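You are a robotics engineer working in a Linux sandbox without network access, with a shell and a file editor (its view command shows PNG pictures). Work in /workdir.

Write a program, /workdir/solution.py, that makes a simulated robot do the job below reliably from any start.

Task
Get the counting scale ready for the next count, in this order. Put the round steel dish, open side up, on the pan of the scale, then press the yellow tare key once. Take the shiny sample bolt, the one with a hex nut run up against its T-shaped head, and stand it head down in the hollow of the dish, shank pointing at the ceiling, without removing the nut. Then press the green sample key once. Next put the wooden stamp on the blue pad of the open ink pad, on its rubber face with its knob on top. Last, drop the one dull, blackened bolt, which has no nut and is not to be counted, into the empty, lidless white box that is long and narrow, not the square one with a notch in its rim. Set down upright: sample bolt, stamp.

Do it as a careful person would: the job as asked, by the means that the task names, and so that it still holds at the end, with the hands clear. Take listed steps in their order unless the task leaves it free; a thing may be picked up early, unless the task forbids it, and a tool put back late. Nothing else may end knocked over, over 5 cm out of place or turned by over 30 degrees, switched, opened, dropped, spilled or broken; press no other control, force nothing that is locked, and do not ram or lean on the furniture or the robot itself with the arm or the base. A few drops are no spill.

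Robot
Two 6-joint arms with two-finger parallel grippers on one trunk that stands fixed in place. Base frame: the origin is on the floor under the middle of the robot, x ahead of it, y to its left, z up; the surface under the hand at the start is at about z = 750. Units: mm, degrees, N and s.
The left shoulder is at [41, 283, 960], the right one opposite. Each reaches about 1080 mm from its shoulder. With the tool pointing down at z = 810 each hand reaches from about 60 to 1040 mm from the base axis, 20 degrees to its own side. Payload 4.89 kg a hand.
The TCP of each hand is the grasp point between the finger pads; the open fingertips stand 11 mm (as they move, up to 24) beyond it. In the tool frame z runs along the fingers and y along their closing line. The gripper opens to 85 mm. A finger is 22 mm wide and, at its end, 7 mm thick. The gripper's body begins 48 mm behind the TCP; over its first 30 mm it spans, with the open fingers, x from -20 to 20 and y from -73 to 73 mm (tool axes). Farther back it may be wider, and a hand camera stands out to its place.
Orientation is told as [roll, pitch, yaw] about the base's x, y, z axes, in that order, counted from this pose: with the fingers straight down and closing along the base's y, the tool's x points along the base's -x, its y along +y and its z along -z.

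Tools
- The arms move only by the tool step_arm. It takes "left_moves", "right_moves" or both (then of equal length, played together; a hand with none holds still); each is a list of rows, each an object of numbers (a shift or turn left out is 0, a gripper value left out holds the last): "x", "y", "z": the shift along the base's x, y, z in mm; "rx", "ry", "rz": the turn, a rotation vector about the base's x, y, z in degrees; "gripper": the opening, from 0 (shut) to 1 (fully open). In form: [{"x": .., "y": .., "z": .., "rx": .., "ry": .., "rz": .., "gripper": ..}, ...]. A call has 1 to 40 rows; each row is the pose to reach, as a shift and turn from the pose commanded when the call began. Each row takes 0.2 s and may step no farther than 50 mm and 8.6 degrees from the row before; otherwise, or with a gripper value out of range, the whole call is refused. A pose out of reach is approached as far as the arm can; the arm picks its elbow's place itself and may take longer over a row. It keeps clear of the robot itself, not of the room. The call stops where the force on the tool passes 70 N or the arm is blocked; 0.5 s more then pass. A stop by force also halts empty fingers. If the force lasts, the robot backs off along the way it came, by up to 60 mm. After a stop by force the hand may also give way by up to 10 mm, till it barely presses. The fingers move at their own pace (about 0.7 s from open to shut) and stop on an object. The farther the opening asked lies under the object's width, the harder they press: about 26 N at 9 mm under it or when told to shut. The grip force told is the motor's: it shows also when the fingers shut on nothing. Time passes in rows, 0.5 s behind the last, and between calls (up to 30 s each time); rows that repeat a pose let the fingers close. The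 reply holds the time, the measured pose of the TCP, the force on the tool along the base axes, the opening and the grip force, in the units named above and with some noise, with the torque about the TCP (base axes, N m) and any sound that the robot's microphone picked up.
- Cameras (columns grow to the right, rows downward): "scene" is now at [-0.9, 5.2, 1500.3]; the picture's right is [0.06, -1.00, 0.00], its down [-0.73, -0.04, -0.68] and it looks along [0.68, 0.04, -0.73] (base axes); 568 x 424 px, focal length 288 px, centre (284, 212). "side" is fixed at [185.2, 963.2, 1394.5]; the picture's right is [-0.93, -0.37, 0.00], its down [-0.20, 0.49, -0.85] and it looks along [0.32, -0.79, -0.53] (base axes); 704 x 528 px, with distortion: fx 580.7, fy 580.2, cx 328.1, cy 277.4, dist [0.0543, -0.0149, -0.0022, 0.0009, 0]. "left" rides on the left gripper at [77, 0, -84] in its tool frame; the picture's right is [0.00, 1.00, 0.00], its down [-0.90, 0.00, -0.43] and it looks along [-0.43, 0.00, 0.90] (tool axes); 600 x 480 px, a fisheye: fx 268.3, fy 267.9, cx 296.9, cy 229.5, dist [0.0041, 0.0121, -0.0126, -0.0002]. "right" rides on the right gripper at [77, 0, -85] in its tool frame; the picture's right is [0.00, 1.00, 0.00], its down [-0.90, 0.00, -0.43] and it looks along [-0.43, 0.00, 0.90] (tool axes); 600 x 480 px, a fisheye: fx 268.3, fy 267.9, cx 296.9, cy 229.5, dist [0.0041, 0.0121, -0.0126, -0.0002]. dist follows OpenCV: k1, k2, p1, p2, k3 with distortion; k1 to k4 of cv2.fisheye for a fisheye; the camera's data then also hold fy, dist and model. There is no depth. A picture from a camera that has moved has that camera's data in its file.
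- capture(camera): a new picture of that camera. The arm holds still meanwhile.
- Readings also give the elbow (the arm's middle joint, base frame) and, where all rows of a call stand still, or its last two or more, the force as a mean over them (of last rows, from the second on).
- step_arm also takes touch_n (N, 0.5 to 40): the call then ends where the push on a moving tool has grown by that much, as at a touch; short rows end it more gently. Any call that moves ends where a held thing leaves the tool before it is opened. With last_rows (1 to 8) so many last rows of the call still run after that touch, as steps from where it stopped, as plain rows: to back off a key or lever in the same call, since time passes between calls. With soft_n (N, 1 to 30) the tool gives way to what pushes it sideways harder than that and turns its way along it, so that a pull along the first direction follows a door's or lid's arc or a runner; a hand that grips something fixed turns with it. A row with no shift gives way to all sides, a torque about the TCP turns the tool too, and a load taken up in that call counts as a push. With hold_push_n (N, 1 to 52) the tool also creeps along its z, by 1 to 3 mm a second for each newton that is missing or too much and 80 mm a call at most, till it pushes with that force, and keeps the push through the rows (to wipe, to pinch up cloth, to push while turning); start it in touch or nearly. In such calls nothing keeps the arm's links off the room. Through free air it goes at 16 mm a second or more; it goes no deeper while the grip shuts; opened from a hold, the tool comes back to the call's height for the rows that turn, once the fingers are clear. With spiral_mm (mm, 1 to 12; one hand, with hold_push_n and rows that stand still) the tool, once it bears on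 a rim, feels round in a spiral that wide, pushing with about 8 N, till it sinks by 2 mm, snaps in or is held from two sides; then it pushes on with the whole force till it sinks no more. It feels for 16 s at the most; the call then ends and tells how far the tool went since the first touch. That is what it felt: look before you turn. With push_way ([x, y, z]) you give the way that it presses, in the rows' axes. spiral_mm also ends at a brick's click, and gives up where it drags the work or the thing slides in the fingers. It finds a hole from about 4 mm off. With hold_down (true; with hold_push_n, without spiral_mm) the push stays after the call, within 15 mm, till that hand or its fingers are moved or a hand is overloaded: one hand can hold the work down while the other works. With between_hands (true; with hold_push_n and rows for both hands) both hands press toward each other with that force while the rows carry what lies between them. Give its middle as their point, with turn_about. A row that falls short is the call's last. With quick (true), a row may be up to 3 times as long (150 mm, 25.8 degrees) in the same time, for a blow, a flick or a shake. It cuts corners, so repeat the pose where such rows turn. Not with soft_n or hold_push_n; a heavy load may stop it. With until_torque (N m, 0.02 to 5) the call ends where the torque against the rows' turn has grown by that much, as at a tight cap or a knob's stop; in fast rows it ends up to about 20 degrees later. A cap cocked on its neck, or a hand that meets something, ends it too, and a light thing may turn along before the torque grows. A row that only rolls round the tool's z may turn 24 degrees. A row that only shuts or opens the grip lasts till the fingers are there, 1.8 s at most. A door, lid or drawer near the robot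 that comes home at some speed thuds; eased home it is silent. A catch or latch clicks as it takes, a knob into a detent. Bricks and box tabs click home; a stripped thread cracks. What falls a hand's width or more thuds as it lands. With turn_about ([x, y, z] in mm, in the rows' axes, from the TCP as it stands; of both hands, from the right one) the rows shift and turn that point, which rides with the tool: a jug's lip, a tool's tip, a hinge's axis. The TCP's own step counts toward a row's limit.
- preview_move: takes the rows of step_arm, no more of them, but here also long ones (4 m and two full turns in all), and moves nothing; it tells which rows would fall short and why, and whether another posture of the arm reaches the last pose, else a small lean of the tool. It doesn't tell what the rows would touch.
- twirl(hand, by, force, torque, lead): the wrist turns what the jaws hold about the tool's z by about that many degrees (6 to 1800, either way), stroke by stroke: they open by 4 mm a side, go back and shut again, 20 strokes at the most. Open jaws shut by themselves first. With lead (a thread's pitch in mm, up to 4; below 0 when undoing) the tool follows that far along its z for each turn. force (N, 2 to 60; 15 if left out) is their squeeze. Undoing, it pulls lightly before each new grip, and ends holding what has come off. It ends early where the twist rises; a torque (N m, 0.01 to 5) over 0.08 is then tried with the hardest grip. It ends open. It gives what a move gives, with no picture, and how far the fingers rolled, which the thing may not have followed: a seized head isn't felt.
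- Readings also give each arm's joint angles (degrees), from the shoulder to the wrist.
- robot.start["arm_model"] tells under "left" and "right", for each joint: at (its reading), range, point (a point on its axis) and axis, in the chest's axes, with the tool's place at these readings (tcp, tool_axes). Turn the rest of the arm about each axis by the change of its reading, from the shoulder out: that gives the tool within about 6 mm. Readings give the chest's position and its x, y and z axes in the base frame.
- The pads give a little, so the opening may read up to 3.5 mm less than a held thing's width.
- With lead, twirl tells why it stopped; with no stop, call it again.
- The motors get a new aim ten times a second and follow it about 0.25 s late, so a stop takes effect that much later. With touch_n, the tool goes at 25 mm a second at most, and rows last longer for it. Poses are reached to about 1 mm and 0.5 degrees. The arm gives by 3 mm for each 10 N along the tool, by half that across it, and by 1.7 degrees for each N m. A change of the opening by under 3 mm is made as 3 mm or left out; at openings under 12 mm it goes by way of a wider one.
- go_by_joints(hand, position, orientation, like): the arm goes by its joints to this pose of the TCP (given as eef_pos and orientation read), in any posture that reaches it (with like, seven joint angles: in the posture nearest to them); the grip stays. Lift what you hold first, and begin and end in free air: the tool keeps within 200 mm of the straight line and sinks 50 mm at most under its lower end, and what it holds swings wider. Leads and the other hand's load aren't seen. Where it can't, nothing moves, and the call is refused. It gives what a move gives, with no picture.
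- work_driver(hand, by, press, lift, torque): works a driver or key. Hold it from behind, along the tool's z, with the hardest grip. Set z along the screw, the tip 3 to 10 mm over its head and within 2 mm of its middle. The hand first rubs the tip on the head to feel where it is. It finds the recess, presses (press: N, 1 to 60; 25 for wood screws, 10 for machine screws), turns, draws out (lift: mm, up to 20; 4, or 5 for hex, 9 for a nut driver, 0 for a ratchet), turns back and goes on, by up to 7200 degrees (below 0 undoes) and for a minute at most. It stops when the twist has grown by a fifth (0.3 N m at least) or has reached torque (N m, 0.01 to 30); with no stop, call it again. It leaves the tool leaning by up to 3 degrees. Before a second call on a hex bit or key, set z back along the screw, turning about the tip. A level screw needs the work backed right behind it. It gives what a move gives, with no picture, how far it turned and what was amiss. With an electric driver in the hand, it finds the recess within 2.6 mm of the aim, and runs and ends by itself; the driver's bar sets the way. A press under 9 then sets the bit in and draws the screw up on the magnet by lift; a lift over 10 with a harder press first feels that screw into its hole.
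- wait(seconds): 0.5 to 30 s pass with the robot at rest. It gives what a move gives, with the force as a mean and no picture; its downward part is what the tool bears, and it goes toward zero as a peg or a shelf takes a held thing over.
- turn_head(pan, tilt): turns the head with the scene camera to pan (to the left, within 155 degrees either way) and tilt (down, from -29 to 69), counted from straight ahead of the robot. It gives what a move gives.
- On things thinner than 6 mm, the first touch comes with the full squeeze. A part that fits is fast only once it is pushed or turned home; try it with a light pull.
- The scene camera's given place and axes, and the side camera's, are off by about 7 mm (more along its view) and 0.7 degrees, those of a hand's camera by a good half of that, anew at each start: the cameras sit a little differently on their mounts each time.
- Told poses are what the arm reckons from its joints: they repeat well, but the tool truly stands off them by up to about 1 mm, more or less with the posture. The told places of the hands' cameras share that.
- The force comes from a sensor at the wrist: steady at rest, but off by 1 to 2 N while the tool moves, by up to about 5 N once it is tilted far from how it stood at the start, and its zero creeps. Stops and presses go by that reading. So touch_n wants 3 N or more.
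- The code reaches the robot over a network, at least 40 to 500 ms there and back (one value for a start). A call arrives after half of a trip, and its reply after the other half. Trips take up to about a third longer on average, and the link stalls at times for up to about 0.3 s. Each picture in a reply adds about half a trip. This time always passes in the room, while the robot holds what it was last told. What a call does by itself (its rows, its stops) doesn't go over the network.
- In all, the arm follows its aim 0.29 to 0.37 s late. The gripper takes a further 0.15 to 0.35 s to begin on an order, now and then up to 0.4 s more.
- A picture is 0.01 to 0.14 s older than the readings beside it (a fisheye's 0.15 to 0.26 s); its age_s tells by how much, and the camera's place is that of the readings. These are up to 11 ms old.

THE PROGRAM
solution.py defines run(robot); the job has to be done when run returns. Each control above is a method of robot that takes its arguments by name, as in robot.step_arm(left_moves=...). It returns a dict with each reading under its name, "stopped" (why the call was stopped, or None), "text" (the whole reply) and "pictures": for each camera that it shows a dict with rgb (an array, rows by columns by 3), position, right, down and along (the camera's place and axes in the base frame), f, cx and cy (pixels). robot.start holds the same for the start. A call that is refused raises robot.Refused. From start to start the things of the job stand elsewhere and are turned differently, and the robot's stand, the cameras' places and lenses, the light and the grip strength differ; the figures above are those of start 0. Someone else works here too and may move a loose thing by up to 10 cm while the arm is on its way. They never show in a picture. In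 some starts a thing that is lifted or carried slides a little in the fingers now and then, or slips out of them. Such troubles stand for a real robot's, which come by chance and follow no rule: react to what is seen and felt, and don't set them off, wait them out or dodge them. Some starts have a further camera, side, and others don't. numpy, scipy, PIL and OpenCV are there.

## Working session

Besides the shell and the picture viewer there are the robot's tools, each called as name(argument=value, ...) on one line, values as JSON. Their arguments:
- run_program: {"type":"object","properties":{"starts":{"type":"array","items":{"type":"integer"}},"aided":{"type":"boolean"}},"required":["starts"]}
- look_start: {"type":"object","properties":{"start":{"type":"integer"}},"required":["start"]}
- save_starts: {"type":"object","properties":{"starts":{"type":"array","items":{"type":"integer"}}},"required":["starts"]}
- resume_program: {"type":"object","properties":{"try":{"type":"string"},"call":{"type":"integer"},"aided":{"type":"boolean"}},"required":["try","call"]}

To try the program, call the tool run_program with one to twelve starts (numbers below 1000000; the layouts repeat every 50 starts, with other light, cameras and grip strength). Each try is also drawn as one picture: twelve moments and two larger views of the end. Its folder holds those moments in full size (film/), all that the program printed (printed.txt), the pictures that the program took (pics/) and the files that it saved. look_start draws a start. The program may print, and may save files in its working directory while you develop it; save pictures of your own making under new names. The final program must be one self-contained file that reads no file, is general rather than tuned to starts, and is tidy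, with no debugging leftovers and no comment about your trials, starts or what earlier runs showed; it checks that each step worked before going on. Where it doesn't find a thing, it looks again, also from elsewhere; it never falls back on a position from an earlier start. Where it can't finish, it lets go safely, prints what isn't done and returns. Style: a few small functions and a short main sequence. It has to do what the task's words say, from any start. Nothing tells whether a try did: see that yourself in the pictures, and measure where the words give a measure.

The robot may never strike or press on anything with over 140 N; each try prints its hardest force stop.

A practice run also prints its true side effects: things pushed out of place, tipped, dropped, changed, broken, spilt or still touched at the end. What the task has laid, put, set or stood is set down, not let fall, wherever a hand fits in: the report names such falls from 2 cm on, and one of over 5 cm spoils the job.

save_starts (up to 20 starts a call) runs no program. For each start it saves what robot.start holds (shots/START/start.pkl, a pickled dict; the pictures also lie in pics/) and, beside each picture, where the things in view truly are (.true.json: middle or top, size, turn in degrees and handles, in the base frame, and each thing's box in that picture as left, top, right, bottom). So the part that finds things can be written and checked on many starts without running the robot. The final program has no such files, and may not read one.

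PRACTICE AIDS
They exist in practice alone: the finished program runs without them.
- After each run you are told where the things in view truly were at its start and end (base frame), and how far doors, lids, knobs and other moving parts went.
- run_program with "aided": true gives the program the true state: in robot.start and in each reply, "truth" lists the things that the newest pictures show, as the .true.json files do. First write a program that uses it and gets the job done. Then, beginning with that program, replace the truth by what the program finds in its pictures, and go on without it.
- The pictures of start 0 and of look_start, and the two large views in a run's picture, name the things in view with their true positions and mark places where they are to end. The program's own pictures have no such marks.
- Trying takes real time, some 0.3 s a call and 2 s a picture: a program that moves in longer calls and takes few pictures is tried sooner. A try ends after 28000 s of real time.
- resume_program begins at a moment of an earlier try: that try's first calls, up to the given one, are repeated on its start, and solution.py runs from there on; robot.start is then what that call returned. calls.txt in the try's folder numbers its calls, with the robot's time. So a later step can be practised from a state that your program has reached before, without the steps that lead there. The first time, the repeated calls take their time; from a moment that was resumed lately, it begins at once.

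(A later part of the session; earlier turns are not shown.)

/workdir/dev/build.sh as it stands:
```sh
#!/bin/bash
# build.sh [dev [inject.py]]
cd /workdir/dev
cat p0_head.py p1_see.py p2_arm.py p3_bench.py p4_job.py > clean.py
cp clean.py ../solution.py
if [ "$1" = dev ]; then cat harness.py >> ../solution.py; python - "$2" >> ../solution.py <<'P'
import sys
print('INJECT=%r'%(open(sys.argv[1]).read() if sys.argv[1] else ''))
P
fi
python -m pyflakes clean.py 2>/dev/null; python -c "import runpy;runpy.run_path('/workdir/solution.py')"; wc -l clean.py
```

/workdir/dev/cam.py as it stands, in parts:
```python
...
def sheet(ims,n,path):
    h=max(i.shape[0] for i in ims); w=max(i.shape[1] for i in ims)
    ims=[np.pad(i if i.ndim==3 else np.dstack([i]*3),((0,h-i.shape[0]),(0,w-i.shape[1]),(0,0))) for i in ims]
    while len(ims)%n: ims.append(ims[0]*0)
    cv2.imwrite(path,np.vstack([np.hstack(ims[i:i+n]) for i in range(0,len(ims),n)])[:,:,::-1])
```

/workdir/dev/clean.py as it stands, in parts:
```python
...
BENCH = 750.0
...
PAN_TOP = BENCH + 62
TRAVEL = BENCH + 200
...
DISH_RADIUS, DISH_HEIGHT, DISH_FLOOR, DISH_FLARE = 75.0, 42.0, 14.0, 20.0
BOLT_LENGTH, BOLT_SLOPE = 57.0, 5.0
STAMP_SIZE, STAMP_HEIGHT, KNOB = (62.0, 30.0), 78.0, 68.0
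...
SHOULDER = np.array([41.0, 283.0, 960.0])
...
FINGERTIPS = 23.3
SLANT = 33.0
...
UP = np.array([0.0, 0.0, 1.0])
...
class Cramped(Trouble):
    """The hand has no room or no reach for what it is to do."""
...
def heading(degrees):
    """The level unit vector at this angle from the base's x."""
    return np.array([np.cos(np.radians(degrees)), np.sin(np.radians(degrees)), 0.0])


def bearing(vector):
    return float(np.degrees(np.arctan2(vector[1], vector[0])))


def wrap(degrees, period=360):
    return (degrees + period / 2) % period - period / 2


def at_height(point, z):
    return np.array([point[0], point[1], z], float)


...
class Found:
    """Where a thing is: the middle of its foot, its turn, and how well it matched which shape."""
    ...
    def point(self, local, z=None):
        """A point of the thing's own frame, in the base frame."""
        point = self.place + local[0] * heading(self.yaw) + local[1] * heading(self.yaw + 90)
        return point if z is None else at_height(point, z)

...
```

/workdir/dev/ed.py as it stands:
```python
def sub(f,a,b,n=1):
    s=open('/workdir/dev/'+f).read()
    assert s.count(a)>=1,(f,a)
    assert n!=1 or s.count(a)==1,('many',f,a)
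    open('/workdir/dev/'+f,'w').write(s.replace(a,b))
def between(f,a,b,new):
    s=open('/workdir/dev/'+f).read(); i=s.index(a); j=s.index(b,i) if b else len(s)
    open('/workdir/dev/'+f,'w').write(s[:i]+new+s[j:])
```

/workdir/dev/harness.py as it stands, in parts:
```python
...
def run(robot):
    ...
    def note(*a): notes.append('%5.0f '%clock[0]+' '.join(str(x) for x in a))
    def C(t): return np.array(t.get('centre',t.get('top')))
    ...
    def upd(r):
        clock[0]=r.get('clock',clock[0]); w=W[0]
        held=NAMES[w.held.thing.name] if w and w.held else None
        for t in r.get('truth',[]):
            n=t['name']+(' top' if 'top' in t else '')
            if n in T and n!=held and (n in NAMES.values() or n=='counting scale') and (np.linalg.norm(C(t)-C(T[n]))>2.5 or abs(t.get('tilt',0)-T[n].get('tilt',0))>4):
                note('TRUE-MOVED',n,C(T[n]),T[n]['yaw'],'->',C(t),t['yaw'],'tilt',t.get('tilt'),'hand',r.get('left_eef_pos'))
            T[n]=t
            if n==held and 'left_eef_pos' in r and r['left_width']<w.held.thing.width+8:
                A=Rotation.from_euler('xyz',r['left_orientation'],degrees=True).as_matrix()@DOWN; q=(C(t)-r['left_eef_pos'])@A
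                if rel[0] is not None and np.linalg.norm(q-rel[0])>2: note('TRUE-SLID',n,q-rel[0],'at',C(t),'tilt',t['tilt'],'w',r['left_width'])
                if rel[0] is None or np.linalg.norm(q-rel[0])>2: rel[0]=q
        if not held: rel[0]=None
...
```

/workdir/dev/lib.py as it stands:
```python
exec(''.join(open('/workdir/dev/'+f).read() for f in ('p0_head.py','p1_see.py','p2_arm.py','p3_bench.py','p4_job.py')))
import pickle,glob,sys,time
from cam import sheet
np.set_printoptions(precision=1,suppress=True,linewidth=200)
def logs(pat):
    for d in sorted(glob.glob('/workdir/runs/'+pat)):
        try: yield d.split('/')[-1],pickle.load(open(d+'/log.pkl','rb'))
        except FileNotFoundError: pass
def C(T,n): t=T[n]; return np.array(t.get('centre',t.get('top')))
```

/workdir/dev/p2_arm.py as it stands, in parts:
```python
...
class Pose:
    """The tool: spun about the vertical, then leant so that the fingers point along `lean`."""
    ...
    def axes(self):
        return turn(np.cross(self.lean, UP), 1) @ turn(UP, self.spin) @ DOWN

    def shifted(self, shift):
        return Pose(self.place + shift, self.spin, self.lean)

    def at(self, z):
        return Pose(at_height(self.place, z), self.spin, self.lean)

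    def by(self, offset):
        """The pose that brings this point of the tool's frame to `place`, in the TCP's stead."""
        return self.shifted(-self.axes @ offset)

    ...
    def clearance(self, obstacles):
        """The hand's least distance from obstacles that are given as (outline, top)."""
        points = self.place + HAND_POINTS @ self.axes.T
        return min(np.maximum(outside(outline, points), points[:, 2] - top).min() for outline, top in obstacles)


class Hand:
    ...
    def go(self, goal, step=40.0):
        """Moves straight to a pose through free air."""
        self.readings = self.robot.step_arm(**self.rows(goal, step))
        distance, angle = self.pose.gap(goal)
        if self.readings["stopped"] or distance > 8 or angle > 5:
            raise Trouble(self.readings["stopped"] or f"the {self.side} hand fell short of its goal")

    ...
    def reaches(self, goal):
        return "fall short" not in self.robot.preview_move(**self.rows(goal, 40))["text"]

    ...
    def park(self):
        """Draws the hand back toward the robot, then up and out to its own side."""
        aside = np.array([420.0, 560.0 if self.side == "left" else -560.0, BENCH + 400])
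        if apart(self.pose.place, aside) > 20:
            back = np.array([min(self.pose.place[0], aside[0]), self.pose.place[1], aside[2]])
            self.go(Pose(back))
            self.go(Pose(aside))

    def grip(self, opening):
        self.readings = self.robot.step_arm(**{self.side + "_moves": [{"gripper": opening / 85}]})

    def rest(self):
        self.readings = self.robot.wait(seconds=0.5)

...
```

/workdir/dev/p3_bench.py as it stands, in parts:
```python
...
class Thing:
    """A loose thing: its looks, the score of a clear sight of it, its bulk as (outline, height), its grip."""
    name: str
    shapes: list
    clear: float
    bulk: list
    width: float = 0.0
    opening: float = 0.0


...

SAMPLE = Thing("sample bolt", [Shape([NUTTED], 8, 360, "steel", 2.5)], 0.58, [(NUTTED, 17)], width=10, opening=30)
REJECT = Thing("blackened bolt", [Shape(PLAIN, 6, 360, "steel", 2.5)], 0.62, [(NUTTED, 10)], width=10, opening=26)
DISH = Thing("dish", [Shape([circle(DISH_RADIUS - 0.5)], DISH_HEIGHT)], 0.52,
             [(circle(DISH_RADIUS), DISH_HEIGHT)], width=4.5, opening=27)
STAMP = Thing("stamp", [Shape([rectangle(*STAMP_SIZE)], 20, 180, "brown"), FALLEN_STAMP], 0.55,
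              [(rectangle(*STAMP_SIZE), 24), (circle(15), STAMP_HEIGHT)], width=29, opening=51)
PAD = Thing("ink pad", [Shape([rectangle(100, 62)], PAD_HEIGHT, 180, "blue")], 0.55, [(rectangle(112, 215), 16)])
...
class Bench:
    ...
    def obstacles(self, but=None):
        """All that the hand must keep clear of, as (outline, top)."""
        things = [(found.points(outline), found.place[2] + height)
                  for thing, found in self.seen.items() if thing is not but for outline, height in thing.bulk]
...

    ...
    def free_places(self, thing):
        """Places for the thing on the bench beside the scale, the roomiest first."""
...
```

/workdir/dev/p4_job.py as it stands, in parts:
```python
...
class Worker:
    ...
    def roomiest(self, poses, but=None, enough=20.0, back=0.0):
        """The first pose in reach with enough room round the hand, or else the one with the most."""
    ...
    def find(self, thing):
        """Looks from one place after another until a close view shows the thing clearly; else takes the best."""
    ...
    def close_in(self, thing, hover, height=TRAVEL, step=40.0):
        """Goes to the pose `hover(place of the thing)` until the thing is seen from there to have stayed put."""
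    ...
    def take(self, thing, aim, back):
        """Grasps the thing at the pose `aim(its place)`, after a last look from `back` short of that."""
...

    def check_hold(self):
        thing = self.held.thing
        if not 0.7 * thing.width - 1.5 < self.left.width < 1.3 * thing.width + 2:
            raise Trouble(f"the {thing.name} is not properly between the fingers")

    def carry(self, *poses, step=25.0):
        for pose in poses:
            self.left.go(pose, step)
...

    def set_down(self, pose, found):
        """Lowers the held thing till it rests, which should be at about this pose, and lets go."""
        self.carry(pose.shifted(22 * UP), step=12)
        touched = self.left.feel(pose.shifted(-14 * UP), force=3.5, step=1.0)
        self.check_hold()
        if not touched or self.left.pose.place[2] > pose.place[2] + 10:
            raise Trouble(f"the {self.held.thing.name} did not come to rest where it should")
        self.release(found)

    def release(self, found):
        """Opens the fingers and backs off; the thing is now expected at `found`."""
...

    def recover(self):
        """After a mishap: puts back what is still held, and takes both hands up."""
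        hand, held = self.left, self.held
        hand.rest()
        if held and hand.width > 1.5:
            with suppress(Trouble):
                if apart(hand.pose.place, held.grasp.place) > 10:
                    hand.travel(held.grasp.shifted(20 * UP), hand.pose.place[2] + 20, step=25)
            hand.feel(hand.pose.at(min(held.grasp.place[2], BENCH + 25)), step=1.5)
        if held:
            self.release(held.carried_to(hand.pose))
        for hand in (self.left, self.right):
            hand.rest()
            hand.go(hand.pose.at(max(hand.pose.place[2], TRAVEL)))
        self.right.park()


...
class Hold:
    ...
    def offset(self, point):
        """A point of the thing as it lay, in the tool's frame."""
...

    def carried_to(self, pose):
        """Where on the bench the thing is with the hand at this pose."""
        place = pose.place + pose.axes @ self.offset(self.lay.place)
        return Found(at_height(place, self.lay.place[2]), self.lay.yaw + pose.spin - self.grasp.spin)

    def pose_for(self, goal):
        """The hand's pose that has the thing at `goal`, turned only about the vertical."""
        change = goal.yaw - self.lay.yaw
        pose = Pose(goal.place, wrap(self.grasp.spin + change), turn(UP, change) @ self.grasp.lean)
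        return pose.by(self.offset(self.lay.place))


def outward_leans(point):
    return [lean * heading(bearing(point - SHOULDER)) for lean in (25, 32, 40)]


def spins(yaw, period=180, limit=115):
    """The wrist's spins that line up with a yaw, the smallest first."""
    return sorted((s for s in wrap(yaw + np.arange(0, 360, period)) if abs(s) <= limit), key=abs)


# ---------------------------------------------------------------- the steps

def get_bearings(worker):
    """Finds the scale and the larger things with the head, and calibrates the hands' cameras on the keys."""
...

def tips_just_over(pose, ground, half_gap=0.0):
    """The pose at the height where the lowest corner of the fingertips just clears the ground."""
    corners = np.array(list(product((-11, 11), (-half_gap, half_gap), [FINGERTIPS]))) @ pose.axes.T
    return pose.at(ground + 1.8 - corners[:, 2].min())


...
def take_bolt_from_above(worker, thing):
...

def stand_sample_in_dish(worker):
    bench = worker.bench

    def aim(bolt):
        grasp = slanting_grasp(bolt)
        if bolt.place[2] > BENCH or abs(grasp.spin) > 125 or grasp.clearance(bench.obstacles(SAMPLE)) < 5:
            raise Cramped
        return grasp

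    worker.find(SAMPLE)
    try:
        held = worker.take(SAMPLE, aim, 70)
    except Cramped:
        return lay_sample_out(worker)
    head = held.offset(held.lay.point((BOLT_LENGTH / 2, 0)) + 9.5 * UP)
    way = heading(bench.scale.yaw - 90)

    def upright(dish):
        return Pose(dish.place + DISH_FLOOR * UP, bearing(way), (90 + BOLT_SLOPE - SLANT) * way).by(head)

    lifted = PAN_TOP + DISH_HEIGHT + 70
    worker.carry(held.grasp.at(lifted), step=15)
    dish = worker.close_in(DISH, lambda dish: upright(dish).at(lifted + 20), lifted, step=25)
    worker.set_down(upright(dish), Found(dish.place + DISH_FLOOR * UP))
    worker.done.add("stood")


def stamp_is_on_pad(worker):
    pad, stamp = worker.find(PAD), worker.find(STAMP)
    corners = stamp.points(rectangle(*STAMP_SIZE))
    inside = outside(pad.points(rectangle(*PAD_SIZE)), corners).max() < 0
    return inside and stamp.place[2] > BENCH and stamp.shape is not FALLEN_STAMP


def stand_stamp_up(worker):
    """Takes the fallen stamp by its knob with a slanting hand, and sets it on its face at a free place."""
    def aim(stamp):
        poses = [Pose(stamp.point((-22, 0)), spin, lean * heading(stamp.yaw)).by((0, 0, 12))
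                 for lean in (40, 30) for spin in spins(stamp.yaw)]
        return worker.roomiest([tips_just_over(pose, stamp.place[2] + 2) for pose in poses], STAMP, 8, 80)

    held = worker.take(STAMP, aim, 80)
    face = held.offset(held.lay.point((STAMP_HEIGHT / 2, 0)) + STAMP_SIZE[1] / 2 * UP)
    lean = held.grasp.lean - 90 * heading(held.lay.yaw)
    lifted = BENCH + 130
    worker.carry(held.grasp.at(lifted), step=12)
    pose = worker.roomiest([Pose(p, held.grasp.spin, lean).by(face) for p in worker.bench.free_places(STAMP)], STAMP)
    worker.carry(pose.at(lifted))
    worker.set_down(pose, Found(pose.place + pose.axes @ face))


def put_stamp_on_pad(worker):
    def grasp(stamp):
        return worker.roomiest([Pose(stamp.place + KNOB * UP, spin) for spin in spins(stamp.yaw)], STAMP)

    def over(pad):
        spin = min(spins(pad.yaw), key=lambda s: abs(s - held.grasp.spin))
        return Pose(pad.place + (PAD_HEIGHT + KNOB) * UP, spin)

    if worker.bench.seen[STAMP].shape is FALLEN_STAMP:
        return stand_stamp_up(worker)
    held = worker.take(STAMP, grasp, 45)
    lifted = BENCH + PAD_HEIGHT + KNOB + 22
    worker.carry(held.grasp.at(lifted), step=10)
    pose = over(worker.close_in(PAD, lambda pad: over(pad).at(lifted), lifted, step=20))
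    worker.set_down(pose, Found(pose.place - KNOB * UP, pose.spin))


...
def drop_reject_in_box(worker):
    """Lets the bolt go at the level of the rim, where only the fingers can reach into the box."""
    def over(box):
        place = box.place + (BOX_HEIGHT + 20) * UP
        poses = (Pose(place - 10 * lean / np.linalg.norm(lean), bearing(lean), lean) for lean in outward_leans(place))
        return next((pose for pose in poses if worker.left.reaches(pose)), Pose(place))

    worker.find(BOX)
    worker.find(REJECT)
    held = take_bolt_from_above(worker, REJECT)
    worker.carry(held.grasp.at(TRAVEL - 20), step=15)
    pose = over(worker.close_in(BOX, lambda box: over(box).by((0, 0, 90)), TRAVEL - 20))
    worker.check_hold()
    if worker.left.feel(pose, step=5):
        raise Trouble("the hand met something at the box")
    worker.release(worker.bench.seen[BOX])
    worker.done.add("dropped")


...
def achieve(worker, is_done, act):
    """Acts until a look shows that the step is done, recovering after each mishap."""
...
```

```bash
cd /workdir/runs; grep "===\|FALLEN\|PRINT\|SLID" 019_start173/notes.txt | cut -c1-170; echo;  grep "===\|FALLEN\|PRINT\|PREV\|SLID" 019_start174/notes.txt | cut -c1-210 | head -24
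```

```text
  142 === TOPPLED {'name': 'rubber stamp', 'centre': [363.0, 290.0, 767.0], 'size': [62.0, 30.0, 78.0], 'yaw': -14.0, 'tilt': 96, 'foot_top_z': [748.0, 786.0]}
  162 find stamp err [0.4 0.1] a91 z750 s0.58 FALLEN pic 14
  186 find stamp err [0.4 0.1] a91 z750 s0.61 FALLEN pic 17
  196 hover stamp err [ 0.4 -3.4] a91 z750 s0.35 FALLEN spin 77 pic 18
  293 === RESULT True {'name': 'rubber stamp', 'centre': [396.0, 403.0, 803.0], 'size': [62.0, 30.0, 78.0], 'yaw': -11.0, 'tilt': 0, 'foot_top_z': [764.0, 842.0]}
  350 === TOPPLED {'name': 'rubber stamp', 'centre': [466.0, 328.0, 794.0], 'size': [62.0, 30.0, 78.0], 'yaw': -17.0, 'tilt': 11, 'foot_top_z': [750.0, 838.0]}
  475 === RESULT True {'name': 'rubber stamp', 'centre': [390.0, 405.0, 803.0], 'size': [62.0, 30.0, 78.0], 'yaw': -14.0, 'tilt': 0, 'foot_top_z': [764.0, 842.0]}
  571 === TOPPLED {'name': 'rubber stamp', 'centre': [435.0, 410.0, 804.0], 'size': [62.0, 30.0, 78.0], 'yaw': -1.0, 'tilt': 2, 'foot_top_z': [764.0, 845.0]}
  690 === RESULT True {'name': 'rubber stamp', 'centre': [397.0, 403.0, 803.0], 'size': [62.0, 30.0, 78.0], 'yaw': -11.0, 'tilt': 0, 'foot_top_z': [764.0, 842.0]}
  690 PRINT All steps are done.

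  137 === TOPPLED {'name': 'rubber stamp', 'centre': [502.0, 409.0, 773.0], 'size': [62.0, 30.0, 78.0], 'yaw': -130.0, 'tilt': 109, 'foot_top_z': [731.0, 815.0]}
  158 find stamp err [2.2 1.2] a1 z750 s0.60 FALLEN pic 14
  167 hover stamp err [1.7 1.2] a1 z750 s0.56 FALLEN spin 51 pic 15
  262 === RESULT True {'name': 'rubber stamp', 'centre': [308.0, 284.0, 803.0], 'size': [62.0, 30.0, 78.0], 'yaw': 101.0, 'tilt': 0, 'foot_top_z': [764.0, 842.0]}
  315 === TOPPLED {'name': 'rubber stamp', 'centre': [336.0, 284.0, 804.0], 'size': [62.0, 30.0, 78.0], 'yaw': 98.0, 'tilt': 6, 'foot_top_z': [764.0, 845.0]}
  386 === RESULT True {'name': 'rubber stamp', 'centre': [310.0, 289.0, 803.0], 'size': [62.0, 30.0, 78.0], 'yaw': 104.0, 'tilt': 0, 'foot_top_z': [764.0, 842.0]}
  441 === TOPPLED {'name': 'rubber stamp', 'centre': [303.0, 444.0, 773.0], 'size': [62.0, 30.0, 78.0], 'yaw': -59.0, 'tilt': 109, 'foot_top_z': [731.0, 815.0]}
  461 find stamp err [-0.9  2.5] a1 z750 s0.57 FALLEN pic 53
  463 PREVIEW left hand would fall short: row 12, 13, 14, 15 (row 12: the arm would meet the robot's body; short by 11.0 mm and 5.0 degrees; another posture of the arm reaches the last pose)
  463 PREVIEW left hand would fall short: row 11, 12, 13 (row 11: the arm would meet the robot's body; short by 8.0 mm and 4.0 degrees; no clear posture reaches the last pose from here; it does with the tool tu
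  463 PRINT Trouble: the hand has no room or no reach there
  489 PREVIEW left hand would fall short: row 9 (row 9: the arm would meet the robot's body; short by 5.0 mm and 3.0 degrees; no clear posture reaches the last pose from here; it does with the tool turned by [-
  489 PRINT Trouble: the hand has no room or no reach there
  514 PREVIEW left hand would fall short: row 9 (row 9: the arm would meet the robot's body; short by 6.0 mm and 3.0 degrees; no clear posture reaches the last pose from here; it does with the tool turned by [-
  514 PRINT Trouble: the hand has no room or no reach there
  541 find stamp err [-1.4  2.5] a1 z750 s0.56 FALLEN pic 66
  543 PREVIEW left hand would fall short: row 11, 12, 13, 14 (row 11: the arm would meet the robot's body; short by 12.0 mm and 5.0 degrees; another posture of the arm reaches the last pose)
  543 PREVIEW left hand would fall short: row 11, 12, 13 (row 11: the arm would meet the robot's body; short by 10.0 mm and 4.0 degrees; no clear posture reaches the last pose from here; it does with the tool t
  543 PRINT Trouble: the hand has no room or no reach there
  569 PREVIEW left hand would fall short: row 9 (row 9: the arm would meet the robot's body; short by 5.0 mm and 3.0 degrees; no clear posture reaches the last pose from here; it does with the tool turned by [-
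  569 PRINT Trouble: the hand has no room or no reach there
  594 PREVIEW left hand would fall short: row 9 (row 9: the arm would meet the robot's body; short by 5.0 mm and 3.0 degrees; no clear posture reaches the last pose from here; it does with the tool turned by [-
  594 PRINT Trouble: the hand has no room or no reach there
  619 PREVIEW left hand would fall short: row 9 (row 9: the arm would meet the robot's body; short by 6.0 mm and 3.0 degrees; no clear posture reaches the last pose from here; it does with the tool turned by [-
```

```bash
cd /workdir/dev; cat > e1.py <<'E'
from ed import *
between('p4_job.py','def tips_just_over','def stamp_is_on_pad','''def stand_sample_in_dish(worker):
    bench = worker.bench
    worker.find(SAMPLE)
    held = worker.take_slanting(SAMPLE, -10)
    head = held.lay.point((BOLT_LENGTH / 2, 0)) + 9.5 * UP

    def over(dish):
        return held.upright(head, Found(dish.place + DISH_FLOOR * UP, bench.scale.yaw - 90), BOLT_SLOPE)

    lifted = PAN_TOP + DISH_HEIGHT + 70
    worker.carry(held.grasp.at(lifted), step=15)
    dish = worker.close_in(DISH, lambda dish: over(dish).at(lifted + 20), lifted, step=25)
    worker.set_down(over(dish), Found(dish.place + DISH_FLOOR * UP))
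    worker.done.add("stood")


''')
between('p4_job.py','def stand_stamp_up','def put_stamp_on_pad','''def stand_stamp_up(worker):
    """Takes the fallen stamp by its knob, and sets it on its face at a free place."""
    bench = worker.bench
    held = worker.take_slanting(STAMP, -22)
    face = held.lay.point((STAMP_HEIGHT / 2, 0)) + STAMP_SIZE[1] / 2 * UP
    lifted = BENCH + 130
    worker.carry(held.grasp.at(lifted), step=12)
    pose = worker.roomiest([held.upright(face, Found(p, bench.scale.yaw - 90)) for p in bench.free_places(STAMP)], STAMP)
    worker.carry(pose.at(lifted))
    worker.set_down(pose, Found(held.carried(face, pose)))


''')
sub('p4_job.py','''    def check_hold(self):
        thing = self.held.thing
        if not 0.7 * thing.width - 1.5 < self.left.width < 1.3 * thing.width + 2:
''','''    def take_from_above(self, thing):
        """Grasps a lying thing at its middle."""
        def aim(found):
            leans = [lean * heading(found.yaw) for lean in (0, 14, -14, 28, -28)]
            leans.append(7 * heading(bearing(found.place - SHOULDER)))
            poses = [Pose(found.point((-2, 0)), spin, lean) for lean in leans for spin in spins(found.yaw)]
            return self.roomiest([tips_just_over(pose, found.place[2], thing) for pose in poses], thing, 8, 85)

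        return self.take(thing, aim, 85)

    def take_slanting(self, thing, x):
        """Grasps a lying thing at `x` of its length from behind, slanting enough to turn it upright afterward."""
        def aim(found):
            pose = Pose(found.point((x, 0)), wrap(found.yaw - 180), SLANT * heading(found.yaw))
            pose = tips_just_over(pose, found.place[2], thing)
            if found.place[2] > BENCH or abs(pose.spin) > 125 or pose.clearance(self.bench.obstacles(thing)) < 5:
                raise Cramped("the slanting hand has no room there")
            return self.roomiest([pose], thing, back=70)

        with suppress(Cramped):
            return self.take(thing, aim, 70)
        self.lay_out(thing)
        self.find(thing)
        return self.take(thing, aim, 70)

    def lay_out(self, thing):
        """Moves a lying thing to a free place, turned so that the slanting grasp fits."""
        self.find(REJECT)
        goal = Found(self.bench.free_places(thing)[0], self.bench.scale.yaw + 90)
        held = self.take_from_above(thing)
        pose = held.pose_for(goal)
        lifted = PAN_TOP + DISH_HEIGHT + 45
        self.carry(held.grasp.at(lifted), pose.at(lifted))
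        self.set_down(pose, goal)

    def check_hold(self):
        thing = self.held.thing
        if not thing.widths[0] < self.left.width < thing.widths[1]:
''')
sub('p4_job.py','pose.shifted(-14 * UP), force=3.5','pose.shifted(-22 * UP), force=3.5')
sub('p4_job.py','pose.place[2] + 10:','pose.place[2] + 12:')
sub('p4_job.py','''            self.release(held.carried_to(hand.pose))
        for hand in (self.left, self.right):
            hand.rest()
            hand.go(hand.pose.at(max(hand.pose.place[2], TRAVEL)))
        self.right.park()
''','''            self.release(Found(at_height(held.carried(held.lay.place, hand.pose), held.lay.place[2])))
        for hand in (self.right, self.left):
            hand.rest()
            with suppress(Trouble):
                hand.go(hand.pose.at(max(hand.pose.place[2], TRAVEL)))
            hand.park()
''')
between('p4_job.py','    def carried_to(self, pose):','    def pose_for','''    def carried(self, point, pose):
        """Where a point of the thing as it lay is with the hand at this pose."""
        return pose.place + pose.axes @ self.offset(point)

''')
sub('p4_job.py','''        return pose.by(self.offset(self.lay.place))


''','''        return pose.by(self.offset(self.lay.place))

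    def upright(self, end, goal, slope=0.0):
        """The hand's pose that stands a thing in the slanting grasp on this end, the fingers toward the goal's yaw."""
        return Pose(goal.place, goal.yaw, (90 + slope - SLANT) * heading(goal.yaw)).by(self.offset(end))


def tips_just_over(pose, ground, thing):
    """The pose that has the ends of the fingers, opened for the thing, at its place and just clear of the ground."""
    half_gap = thing.opening / 2
    corners = np.array(list(product((-11, 11), (-half_gap, half_gap), [FINGERTIPS]))) @ pose.axes.T
    return pose.by((0, 0, 17)).at(ground + 1.8 - corners[:, 2].min())


''')
sub('p4_job.py','take_bolt_from_above(worker, REJECT)','worker.take_from_above(REJECT)')
sub('p3_bench.py','    width: float = 0.0\n','    widths: tuple = ()\n')
sub('p3_bench.py','width=10, opening=30','(5.5, 15), 30')
sub('p3_bench.py','width=10, opening=26','(5.5, 15), 26')
sub('p3_bench.py','width=4.5, opening=27','(1.6, 8), 27')
sub('p3_bench.py','width=29, opening=51','(12, 36), 51')
sub('p3_bench.py','its bulk as (outline, height), its grip."""','its bulk as (outline, height),\n    the least and greatest width that a good grip on it reads, and the opening with which to come to it."""')
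sub('p2_arm.py','''            back = np.array([min(self.pose.place[0], aside[0]), self.pose.place[1], aside[2]])
            self.go(Pose(back))
''','''            self.go(Pose(np.array([aside[0], self.pose.place[1], aside[2]])))
''')
sub('harness.py',"w.held.thing.width+8","w.held.thing.widths[1]+3")
E
python e1.py
cat > inj_stamp.py <<'E'
rng=np.random.default_rng(int(abs(robot.start['left_eef_pos'][0])*10))
def topple(worker):
    for k in range(3):
        st=worker.find(STAMP); pad=worker.find(PAD)
        held=worker.take(STAMP,lambda s:Pose(s.place+KNOB*UP,spins(s.yaw)[0]),45)
        worker.carry(held.grasp.at(BENCH+120))
        while True:
            p=pad.place+rng.uniform(0,110)*heading(rng.uniform(0,360)); p[0]=np.clip(p[0],350,540)
            sp=rng.uniform(-100,100); pose=Pose(at_height(p,BENCH+80),sp,60*heading(sp+rng.choice([90,-90])))
            if worker.left.reaches(pose.at(BENCH+120)) and worker.left.reaches(pose) and pose.clearance(worker.bench.obstacles(STAMP))>8: break
        try: worker.carry(pose.at(BENCH+120),pose)
        except Trouble: pass
        worker.release(Found(at_height(p,BENCH))); worker.left.park()
        note('=== TOPPLED',C(T['rubber stamp']),T['rubber stamp']['yaw'],T['rubber stamp']['tilt'])
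        ok=achieve(worker,stamp_is_on_pad,put_stamp_on_pad)
        note('=== RESULT',ok,C(T['rubber stamp']),T['rubber stamp']['tilt'])
        if not ok: break
    worker.done.add('x')
g['STEPS'][1:]=[('x',lambda w:'x' in w.done,topple)]
E
./build.sh dev inj_stamp.py
```

```text
1019 clean.py
```

run_program(starts=[171,174,175], aided=true)

```text
start 171: the program ran to its end; ended at 679 s after 474 calls; force stops 0; side effects: stamp tipped; picture: runs/020_start171/film.png
truly, at the start (base frame, mm): steel parts dish middle [401.0, -4.0, 771.0], turned 171.0 degrees; scale pan top [435.0, -300.0, 812.0], turned -90.0 degrees; tare key middle [321.0, -324.0, 789.0], slid to -0.0 (shut 0.0, open 2.0); sample bolt middle [520.0, -48.0, 757.0], turned 90.0 degrees; dish top [401.0, -4.0, 764.0], turned 171.0 degrees; sample key middle [321.0, -350.0, 789.0], slid to -0.0 (shut 0.0, open 2.0); rubber stamp middle [557.0, 57.0, 789.0], turned -60.0 degrees; ink pad top [377.0, 234.0, 764.0], turned 11.0 degrees; blackened t-bolt middle [338.0, 117.0, 755.0], turned -2.0 degrees; oblong lidless box middle [987.0, 176.0, 800.0], turned -139.0 degrees; shipping carton near flap middle [742.0, -240.0, 1113.0], turned to -0.0 degrees (shut 0.0, open 150.0); shipping carton right flap middle [858.0, -374.0, 1119.0], turned to -0.0 degrees (shut 0.0, open 150.0); scale pan middle [435.0, -300.0, 808.0], turned -90.0 degrees; counting scale middle [405.0, -300.0, 777.0], turned -90.0 degrees; shipping carton left flap middle [915.0, -199.0, 1119.0], turned to -0.0 degrees (shut 0.0, open 150.0); ink pad middle [370.0, 270.0, 758.0], turned 11.0 degrees
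truly, at the end (base frame, mm): steel parts dish middle [401.0, -4.0, 771.0], turned 171.0 degrees; scale pan top [435.0, -300.0, 812.0], turned -90.0 degrees; tare key middle [321.0, -324.0, 789.0], slid to -0.0 (shut 0.0, open 2.0); sample bolt middle [520.0, -48.0, 757.0], turned 90.0 degrees; dish top [401.0, -4.0, 764.0], turned 171.0 degrees; sample key middle [321.0, -350.0, 789.0], slid to -0.0 (shut 0.0, open 2.0); rubber stamp middle [325.0, 238.0, 775.0], turned -93.0 degrees; ink pad top [377.0, 234.0, 764.0], turned 11.0 degrees; blackened t-bolt middle [338.0, 117.0, 755.0], turned -2.0 degrees; oblong lidless box middle [987.0, 176.0, 800.0], turned -139.0 degrees; reject bin middle [410.0, -690.0, 812.0], turned -90.0 degrees; bore gauge middle [350.0, -500.0, 778.0], turned -90.0 degrees; part-filled box left dust flap middle [426.0, -839.0, 865.0], turned to 120.0 degrees (shut 0.0, open 120.0); power key middle [321.0, -403.0, 789.0], slid to -0.0 (shut 0.0, open 2.0); clear key middle [321.0, -377.0, 789.0], slid to -0.0 (shut 0.0, open 2.0); scale pan middle [435.0, -300.0, 808.0], turned -90.0 degrees
truly, parts that move: tare key slides from 0 (shut) to 2 (open) mm: -0 at the start, -0 to -0 on the way, -0 at the end; sample key slides from 0 (shut) to 2 (open) mm: -0 at the start, -0 to -0 on the way, -0 at the end; shipping carton near flap turns from 0 (shut) to 150 (open) degrees: -0 at the start, -0 to -0 on the way, -0 at the end; shipping carton right flap turns from 0 (shut) to 150 (open) degrees: -0 at the start, -0 to -0 on the way, -0 at the end; shipping carton left flap turns from 0 (shut) to 150 (open) degrees: -0 at the start, -0 to -0 on the way, -0 at the end; clear key slides from 0 (shut) to 2 (open) mm: -0 at the start, -0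 to -0 on the way, -0 at the end; power key slides from 0 (shut) to 2 (open) mm: -0 at the start, -0 to -0 on the way, -0 at the end; part-filled box left dust flap turns from 0 (shut) to 120 (open) degrees: 120 at the start, 120 to 120 on the way, 120 at the end
Trouble: the stamp is not properly between the fingers
Trouble: the stamp is not properly between the fingers
Trouble: the stamp is not properly between the fingers
Trouble: the stamp is not properly between the fingers
Trouble: the stamp is not properly between the fingers
Trouble: the stamp is not properly between the fingers
Trouble: the stamp is not properly between the fingers
All steps are done.

start 174: the program ran to its end; ended at 639 s after 500 calls; force stops 0; side effects: none; picture: runs/020_start174/film.png
truly, at the start (base frame, mm): steel parts dish middle [380.0, -12.0, 771.0], turned 95.0 degrees; scale pan top [435.0, -250.0, 812.0], turned -90.0 degrees; tare key middle [321.0, -274.0, 789.0], slid to -0.0 (shut 0.0, open 2.0); sample bolt middle [520.0, 2.0, 757.0], turned 90.0 degrees; dish top [380.0, -12.0, 764.0], turned 95.0 degrees; sample key middle [321.0, -300.0, 789.0], slid to -0.0 (shut 0.0, open 2.0); rubber stamp middle [534.0, 386.0, 789.0], turned 26.0 degrees; ink pad top [310.0, 288.0, 764.0], turned -78.0 degrees; blackened t-bolt middle [306.0, 198.0, 755.0], turned 167.0 degrees; oblong lidless box middle [987.0, 226.0, 800.0], turned -139.0 degrees; shipping carton near flap middle [742.0, -190.0, 1113.0], turned to -0.0 degrees (shut 0.0, open 150.0); shipping carton right flap middle [858.0, -324.0, 1119.0], turned to -0.0 degrees (shut 0.0, open 150.0); scale pan middle [435.0, -250.0, 808.0], turned -90.0 degrees; shipping carton left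 flap middle [915.0, -149.0, 1119.0], turned to -0.0 degrees (shut 0.0, open 150.0); shipping carton middle [886.0, -237.0, 933.0], turned -108.0 degrees; counting scale middle [405.0, -250.0, 777.0], turned -90.0 degrees
truly, at the end (base frame, mm): steel parts dish middle [380.0, -12.0, 771.0], turned 95.0 degrees; scale pan top [435.0, -250.0, 812.0], turned -90.0 degrees; tare key middle [321.0, -274.0, 789.0], slid to -0.0 (shut 0.0, open 2.0); sample bolt middle [520.0, 2.0, 757.0], turned 90.0 degrees; dish top [380.0, -12.0, 764.0], turned 95.0 degrees; sample key middle [321.0, -300.0, 789.0], slid to -0.0 (shut 0.0, open 2.0); rubber stamp middle [301.0, 376.0, 789.0], turned -76.0 degrees; ink pad top [310.0, 287.0, 764.0], turned -78.0 degrees; blackened t-bolt middle [306.0, 198.0, 755.0], turned 167.0 degrees; oblong lidless box middle [987.0, 226.0, 800.0], turned -139.0 degrees; part-filled box left dust flap middle [426.0, -789.0, 865.0], turned to 120.0 degrees (shut 0.0, open 120.0); reject bin middle [410.0, -640.0, 812.0], turned -90.0 degrees; bore gauge middle [350.0, -450.0, 778.0], turned -90.0 degrees; part-filled box lid middle [573.0, -863.0, 948.0], turned to 112.0 degrees (shut 0.0, open 112.0); power key middle [321.0, -353.0, 789.0], slid to -0.0 (shut 0.0, open 2.0); clear key middle [321.0, -327.0, 789.0], slid to -0.0 (shut 0.0, open 2.0)
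truly, parts that move: tare key slides from 0 (shut) to 2 (open) mm: -0 at the start, -0 to -0 on the way, -0 at the end; sample key slides from 0 (shut) to 2 (open) mm: -0 at the start, -0 to -0 on the way, -0 at the end; shipping carton near flap turns from 0 (shut) to 150 (open) degrees: -0 at the start, -0 to -0 on the way, -0 at the end; shipping carton right flap turns from 0 (shut) to 150 (open) degrees: -0 at the start, -0 to -0 on the way, -0 at the end; shipping carton left flap turns from 0 (shut) to 150 (open) degrees: -0 at the start, -0 to -0 on the way, -0 at the end; clear key slides from 0 (shut) to 2 (open) mm: -0 at the start, -0 to -0 on the way, -0 at the end; power key slides from 0 (shut) to 2 (open) mm: -0 at the start, -0 to -0 on the way, -0 at the end; part-filled box left dust flap turns from 0 (shut) to 120 (open) degrees: 120 at the start, 120 to 120 on the way, 120 at the end
Trouble: the stamp is not properly between the fingers
Trouble: the stamp is not properly between the fingers
Trouble: the stamp is not properly between the fingers
Trouble: the hand has no room or no reach there
Trouble: the hand has no room or no reach there
Trouble: the hand has no room or no reach there
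Trouble: the hand has no room or no reach there
Trouble: the hand has no room or no reach there
Trouble: the hand has no room or no reach there
Trouble: the hand has no room or no reach there
All steps are done.

start 175: the program ran to its end; ended at 1219 s after 824 calls; force stops 0; side effects: stamp tipped; stamp on the floor; picture: runs/020_start175/film.png
truly, at the start (base frame, mm): steel parts dish middle [421.0, -38.0, 771.0], turned -20.0 degrees; scale pan top [485.0, -300.0, 812.0], turned -90.0 degrees; tare key middle [371.0, -324.0, 789.0], slid to -0.0 (shut 0.0, open 2.0); sample bolt middle [570.0, -48.0, 757.0], turned 90.0 degrees; dish top [421.0, -38.0, 764.0], turned -20.0 degrees; sample key middle [371.0, -350.0, 789.0], slid to -0.0 (shut 0.0, open 2.0); rubber stamp middle [361.0, 406.0, 789.0], turned 176.0 degrees; ink pad top [392.0, 254.0, 764.0], turned -176.0 degrees; blackened t-bolt middle [544.0, 367.0, 755.0], turned 140.0 degrees; oblong lidless box middle [1037.0, 176.0, 800.0], turned -139.0 degrees; shipping carton near flap middle [792.0, -240.0, 1113.0], turned to -0.0 degrees (shut 0.0, open 150.0); ink pad middle [395.0, 218.0, 758.0], turned -176.0 degrees; scale pan middle [485.0, -300.0, 808.0], turned -90.0 degrees; counting scale middle [455.0, -300.0, 777.0], turned -90.0 degrees; hex nut middle [570.0, -31.0, 759.0], turned 90.0 degrees; free end of the plastic sheet middle [804.0, 239.0, 752.0], its own corners [[659.0, 612.0, 750.0], [757.0, 33.0, 751.0], [1031.0, -15.0, 750.0], [798.0, 593.0, 751.0]], 100% lying open
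truly, at the end (base frame, mm): steel parts dish middle [421.0, -38.0, 771.0], turned -20.0 degrees; scale pan top [485.0, -300.0, 812.0], turned -90.0 degrees; tare key middle [371.0, -324.0, 789.0], slid to -0.0 (shut 0.0, open 2.0); sample bolt middle [570.0, -48.0, 757.0], turned 90.0 degrees; dish top [421.0, -38.0, 764.0], turned -20.0 degrees; sample key middle [371.0, -350.0, 789.0], slid to -0.0 (shut 0.0, open 2.0); rubber stamp middle [267.0, 342.0, 15.0], turned -138.0 degrees; ink pad top [392.0, 254.0, 764.0], turned -176.0 degrees; blackened t-bolt middle [544.0, 367.0, 755.0], turned 140.0 degrees; oblong lidless box middle [1037.0, 176.0, 800.0], turned -139.0 degrees; bore gauge middle [400.0, -500.0, 778.0], turned -90.0 degrees; reject bin middle [460.0, -690.0, 812.0], turned -90.0 degrees; power key middle [371.0, -403.0, 789.0], slid to -0.0 (shut 0.0, open 2.0); part-filled box left dust flap middle [476.0, -839.0, 865.0], turned to 120.0 degrees (shut 0.0, open 120.0); clear key middle [371.0, -377.0, 789.0], slid to -0.0 (shut 0.0, open 2.0); scale pan middle [485.0, -300.0, 808.0], turned -90.0 degrees
truly, parts that move: tare key slides from 0 (shut) to 2 (open) mm: -0 at the start, -0 to -0 on the way, -0 at the end; sample key slides from 0 (shut) to 2 (open) mm: -0 at the start, -0 to -0 on the way, -0 at the end; shipping carton near flap turns from 0 (shut) to 150 (open) degrees: -0 at the start, -0 to -0 on the way, -0 at the end; clear key slides from 0 (shut) to 2 (open) mm: -0 at the start, -0 to -0 on the way, -0 at the end; power key slides from 0 (shut) to 2 (open) mm: -0 at the start, -0 to -0 on the way, -0 at the end; part-filled box left dust flap turns from 0 (shut) to 120 (open) degrees: 120 at the start, 120 to 120 on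 the way, 120 at the end; oblong lidless box dust flap turns from 0 (shut) to 124 (open) degrees: 124 at the start, 124 to 124 on the way, 124 at the end
Trouble: the hand has no room or no reach there
Trouble: the hand has no room or no reach there
Trouble: the left hand fell short of its goal
Trouble: the hand has no room or no reach there
Trouble: the hand has no room or no reach there
Trouble: the hand has no room or no reach there
Trouble: the hand has no room or no reach there
All steps are done.
```

```bash
cd /workdir/runs; for d in 020*; do echo $d; grep "===\|FALLEN\|PRINT\|STOP\|SLID\|took" $d/notes.txt | cut -c1-130 | head -40; done
```

```text
020_start171
  127 took stamp 28.5
  144 === TOPPLED [325. 241. 775.] -88.0 72
  187 PRINT Trouble: the stamp is not properly between the fingers
  242 PRINT Trouble: the stamp is not properly between the fingers
  287 find stamp err [-2. -0.] a-90 z750 s0.61 FALLEN pic 22
  321 hover stamp err [ 1.5 -0. ] a-90 z750 s0.59 FALLEN spin 2 pic 26
  328 PRINT Trouble: the stamp is not properly between the fingers
  373 find stamp err [-1.5 -0.3] a-90 z750 s0.64 FALLEN pic 31
  396 hover stamp err [1.5 0.2] a-91 z750 s0.58 FALLEN spin -1 pic 34
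  403 PRINT Trouble: the stamp is not properly between the fingers
  448 find stamp err [-1.4  0.2] a-89 z750 s0.61 FALLEN pic 39
  471 hover stamp err [ 2.1 -0.3] a-90 z750 s0.59 FALLEN spin -2 pic 42
  477 PRINT Trouble: the stamp is not properly between the fingers
  522 find stamp err [-0.9  0.4] a-89 z750 s0.62 FALLEN pic 47
  545 hover stamp err [ 1.6 -0.1] a-90 z750 s0.58 FALLEN spin -2 pic 50
  552 PRINT Trouble: the stamp is not properly between the fingers
  597 find stamp err [-1.3 -0.4] a-90 z750 s0.62 FALLEN pic 55
  619 hover stamp err [ 1.2 -0.4] a-90 z750 s0.58 FALLEN spin -3 pic 58
  626 PRINT Trouble: the stamp is not properly between the fingers
  670 find stamp err [-1.4 -0.2] a-90 z750 s0.63 FALLEN pic 63
  670 === RESULT False [325. 238. 775.] 73
  670 PRINT All steps are done.
020_start174
  112 took stamp 28.5
  128 === TOPPLED [315. 370. 798.] -60.0 22
  164 STOP stopped in row 1 (left hand): the held thing left the tool; the commanded pose is now the measured one [] [318.1, 357.6
  164 PRINT Trouble: the stamp is not properly between the fingers
  213 PRINT Trouble: the stamp is not properly between the fingers
  261 STOP stopped in row 1 (left hand): the held thing left the tool; the commanded pose is now the measured one [] [315.3, 360.4
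  261 PRINT Trouble: the stamp is not properly between the fingers
  311 took stamp 14.4
  344 === RESULT True [312. 282. 803.] 0
  381 took stamp 28.5
  396 === TOPPLED [301. 376. 789.] -76.0 0
  419 PRINT Trouble: the hand has no room or no reach there
  450 PRINT Trouble: the hand has no room or no reach there
  481 PRINT Trouble: the hand has no room or no reach there
  512 PRINT Trouble: the hand has no room or no reach there
  543 PRINT Trouble: the hand has no room or no reach there
  574 PRINT Trouble: the hand has no room or no reach there
  605 PRINT Trouble: the hand has no room or no reach there
  632 === RESULT False [301. 376. 789.] 0
  632 PRINT All steps are done.
020_start175
  114 took stamp 28.3
  124 STOP None ['heard: thud'] [313.6, 222.7, 859.8] 50.9
  130 === TOPPLED [267. 342.  15.] -138.0 91
  252 PRINT Trouble: the hand has no room or no reach there
  410 PRINT Trouble: the hand has no room or no reach there
  455 PRINT Trouble: the left hand fell short of its goal
  605 PRINT Trouble: the hand has no room or no reach there
  756 PRINT Trouble: the hand has no room or no reach there
  909 PRINT Trouble: the hand has no room or no reach there
 1058 PRINT Trouble: the hand has no room or no reach there
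 1210 === RESULT False [267. 342.  15.] 91
 1210 PRINT All steps are done.
```

```bash
cd /workdir/runs; awk '$1>=396 && $1<=452' 020_start174/notes.txt | cut -c1-330; echo;  awk '$1>=128 && $1<=345' 020_start174/notes.txt | grep -v "ink pad"| cut -c1-150; echo; awk '$1>=144 && $1<=330' 020_start171/notes.txt | grep -v "ink pad"| cut -c1-150; cd ../dev; python - <<'E'
from lib import *
ims=[]
for r,ids in (('020_start171',(22,26)),('020_start174',(11,12))):
    run,log=next(logs(r))
    for i in ids:
        im=log[i][1]['rgb'].copy(); cv2.putText(im,'%s %d %s'%(r,i,log[i][0][:40]),(3,14),0,.45,(255,255,0),1); ims.append(im)
sheet(ims,2,'m0.png')
E
```

```text
  396 === TOPPLED [301. 376. 789.] -76.0 0
  403 find ink pad err [-0.6 -1.1] a0 z750 s0.98 pic 39
  414 find stamp err [ 0.4 -1.9] a0 z750 s0.85 pic 41
  419 PREVIEW left hand would fall short: row 11 (row 11: the arm would meet the robot's body; short by 5.0 mm and 3.0 degrees; no clear posture reaches the last pose from here; it does with the tool turned by [-4.
  419 PREVIEW left hand would fall short: row 15 (row 15: the arm would meet the robot's body; short by 7.0 mm and 6.0 degrees; no clear posture reaches the last pose from here; it does with the tool turned by [-8.
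  419 PRINT Trouble: the hand has no room or no reach there
  435 find ink pad err [-0.6 -1.1] a0 z750 s0.98 pic 43
  446 find stamp err [-0.  -1.9] a1 z750 s0.85 pic 45
  450 PREVIEW left hand would fall short: row 11 (row 11: the arm would meet the robot's body; short by 7.0 mm and 4.0 degrees; no clear posture reaches the last pose from here; it does with the tool turned by [-4.
  450 PREVIEW left hand would fall short: row 16 (row 16: the arm would meet the robot's body; short by 7.0 mm and 6.0 degrees; no clear posture reaches the last pose from here; it does with the tool turned by [4.0
  450 PRINT Trouble: the hand has no room or no reach there

  128 === TOPPLED [315. 370. 798.] -60.0 22
  147 find stamp err [  2.2 -10.5] a-1 z750 s0.70 pic 11
  157 hover stamp err [  2.7 -12. ] a-1 z750 s0.65 spin -61 pic 12
  163 feel left False [ 0.2 -0.3 -0.7] 
  164 TRUE-MOVED rubber stamp [315. 370. 798.] -60.0 -> [307. 377. 798.] -61.0 tilt 32 hand [318.1, 357.6, 817.6]
  164 STOP stopped in row 1 (left hand): the held thing left the tool; the commanded pose is now the measured one [] [318.1, 357.6, 817.6] 0.0
  164 PRINT Trouble: the stamp is not properly between the fingers
  195 find stamp err [  2.  -10.2] a-1 z750 s0.73 pic 16
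  206 hover stamp err [  2.  -11.7] a-2 z750 s0.65 spin -61 pic 17
  211 feel left False [ 0.6 -0.5  0.4] 
  213 TRUE-MOVED rubber stamp [316. 371. 798.] -60.0 -> [309. 378. 798.] -68.0 tilt 29 hand [318.6, 358.7, 818.5]
  213 PRINT Trouble: the stamp is not properly between the fingers
  244 find stamp err [ 2.5 -9.2] a-2 z750 s0.77 pic 21
  254 hover stamp err [  2.5 -11.2] a-2 z750 s0.71 spin -70 pic 22
  260 feel left False [-0.3 -0.3 -0.5] 
  261 TRUE-MOVED rubber stamp [313. 372. 797.] -68.0 -> [307. 381. 798.] -67.0 tilt 32 hand [315.3, 360.4, 818.0]
  261 STOP stopped in row 1 (left hand): the held thing left the tool; the commanded pose is now the measured one [] [315.3, 360.4, 818.0] 0.0
  261 PRINT Trouble: the stamp is not properly between the fingers
  293 find stamp err [ 2.3 -9.5] a-2 z750 s0.78 pic 26
  303 hover stamp err [  1.8 -12. ] a-1 z750 s0.69 spin -69 pic 27
  309 feel left False [-0.4  0.2  0.2] 
  311 TRUE-MOVED rubber stamp [313. 373. 797.] -67.0 -> [310. 374. 798.] -68.0 tilt 24 hand [314.4, 361.2, 818.3]
  311 took stamp 14.4
  321 feel left True [ 0.5 -0.2 22.5] 
  344 find stamp err [-0.5 -1.4] a0 z764 s0.88 pic 32
  344 === RESULT True [312. 282. 803.] 0

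  144 === TOPPLED [325. 241. 775.] -88.0 72
  168 find stamp err [4.2 6.3] a83 z764 s0.56 pic 11
  178 hover stamp err [5.7 5.8] a82 z764 s0.54 spin -5 pic 12
  186 feel left False [ 0.4 -0.4 -0.3] 
  187 PRINT Trouble: the stamp is not properly between the fingers
  223 find stamp err [4.  6.3] a83 z764 s0.55 pic 16
  234 hover stamp err [6.  5.8] a82 z764 s0.54 spin -5 pic 17
  240 feel left False [0.3 0.5 0.4] 
  242 PRINT Trouble: the stamp is not properly between the fingers
  287 find stamp err [-2. -0.] a-90 z750 s0.61 FALLEN pic 22
  312 find blackened bolt err [-2.8  0.2] a0 z750 s0.81 pic 25
  314 PREVIEW left hand would fall short: row 5 (row 5: the arm would meet the robot's body; short by 34.0 mm and 5.0 degrees; another posture of the 
  321 hover stamp err [ 1.5 -0. ] a-90 z750 s0.59 FALLEN spin 2 pic 26
  321 PREVIEW left hand would fall short: row 2, 3 (row 2: the arm would meet the robot's body; short by 9.0 mm and 6.0 degrees; another posture of th
  326 feel left False [-6.1 -0.  27.3] 
  328 TRUE-MOVED rubber stamp [325. 241. 775.] -88.0 -> [327. 241. 774.] -90.0 tilt 80 hand [318.2, 240.8, 804.8]
  328 PRINT Trouble: the stamp is not properly between the fingers
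```

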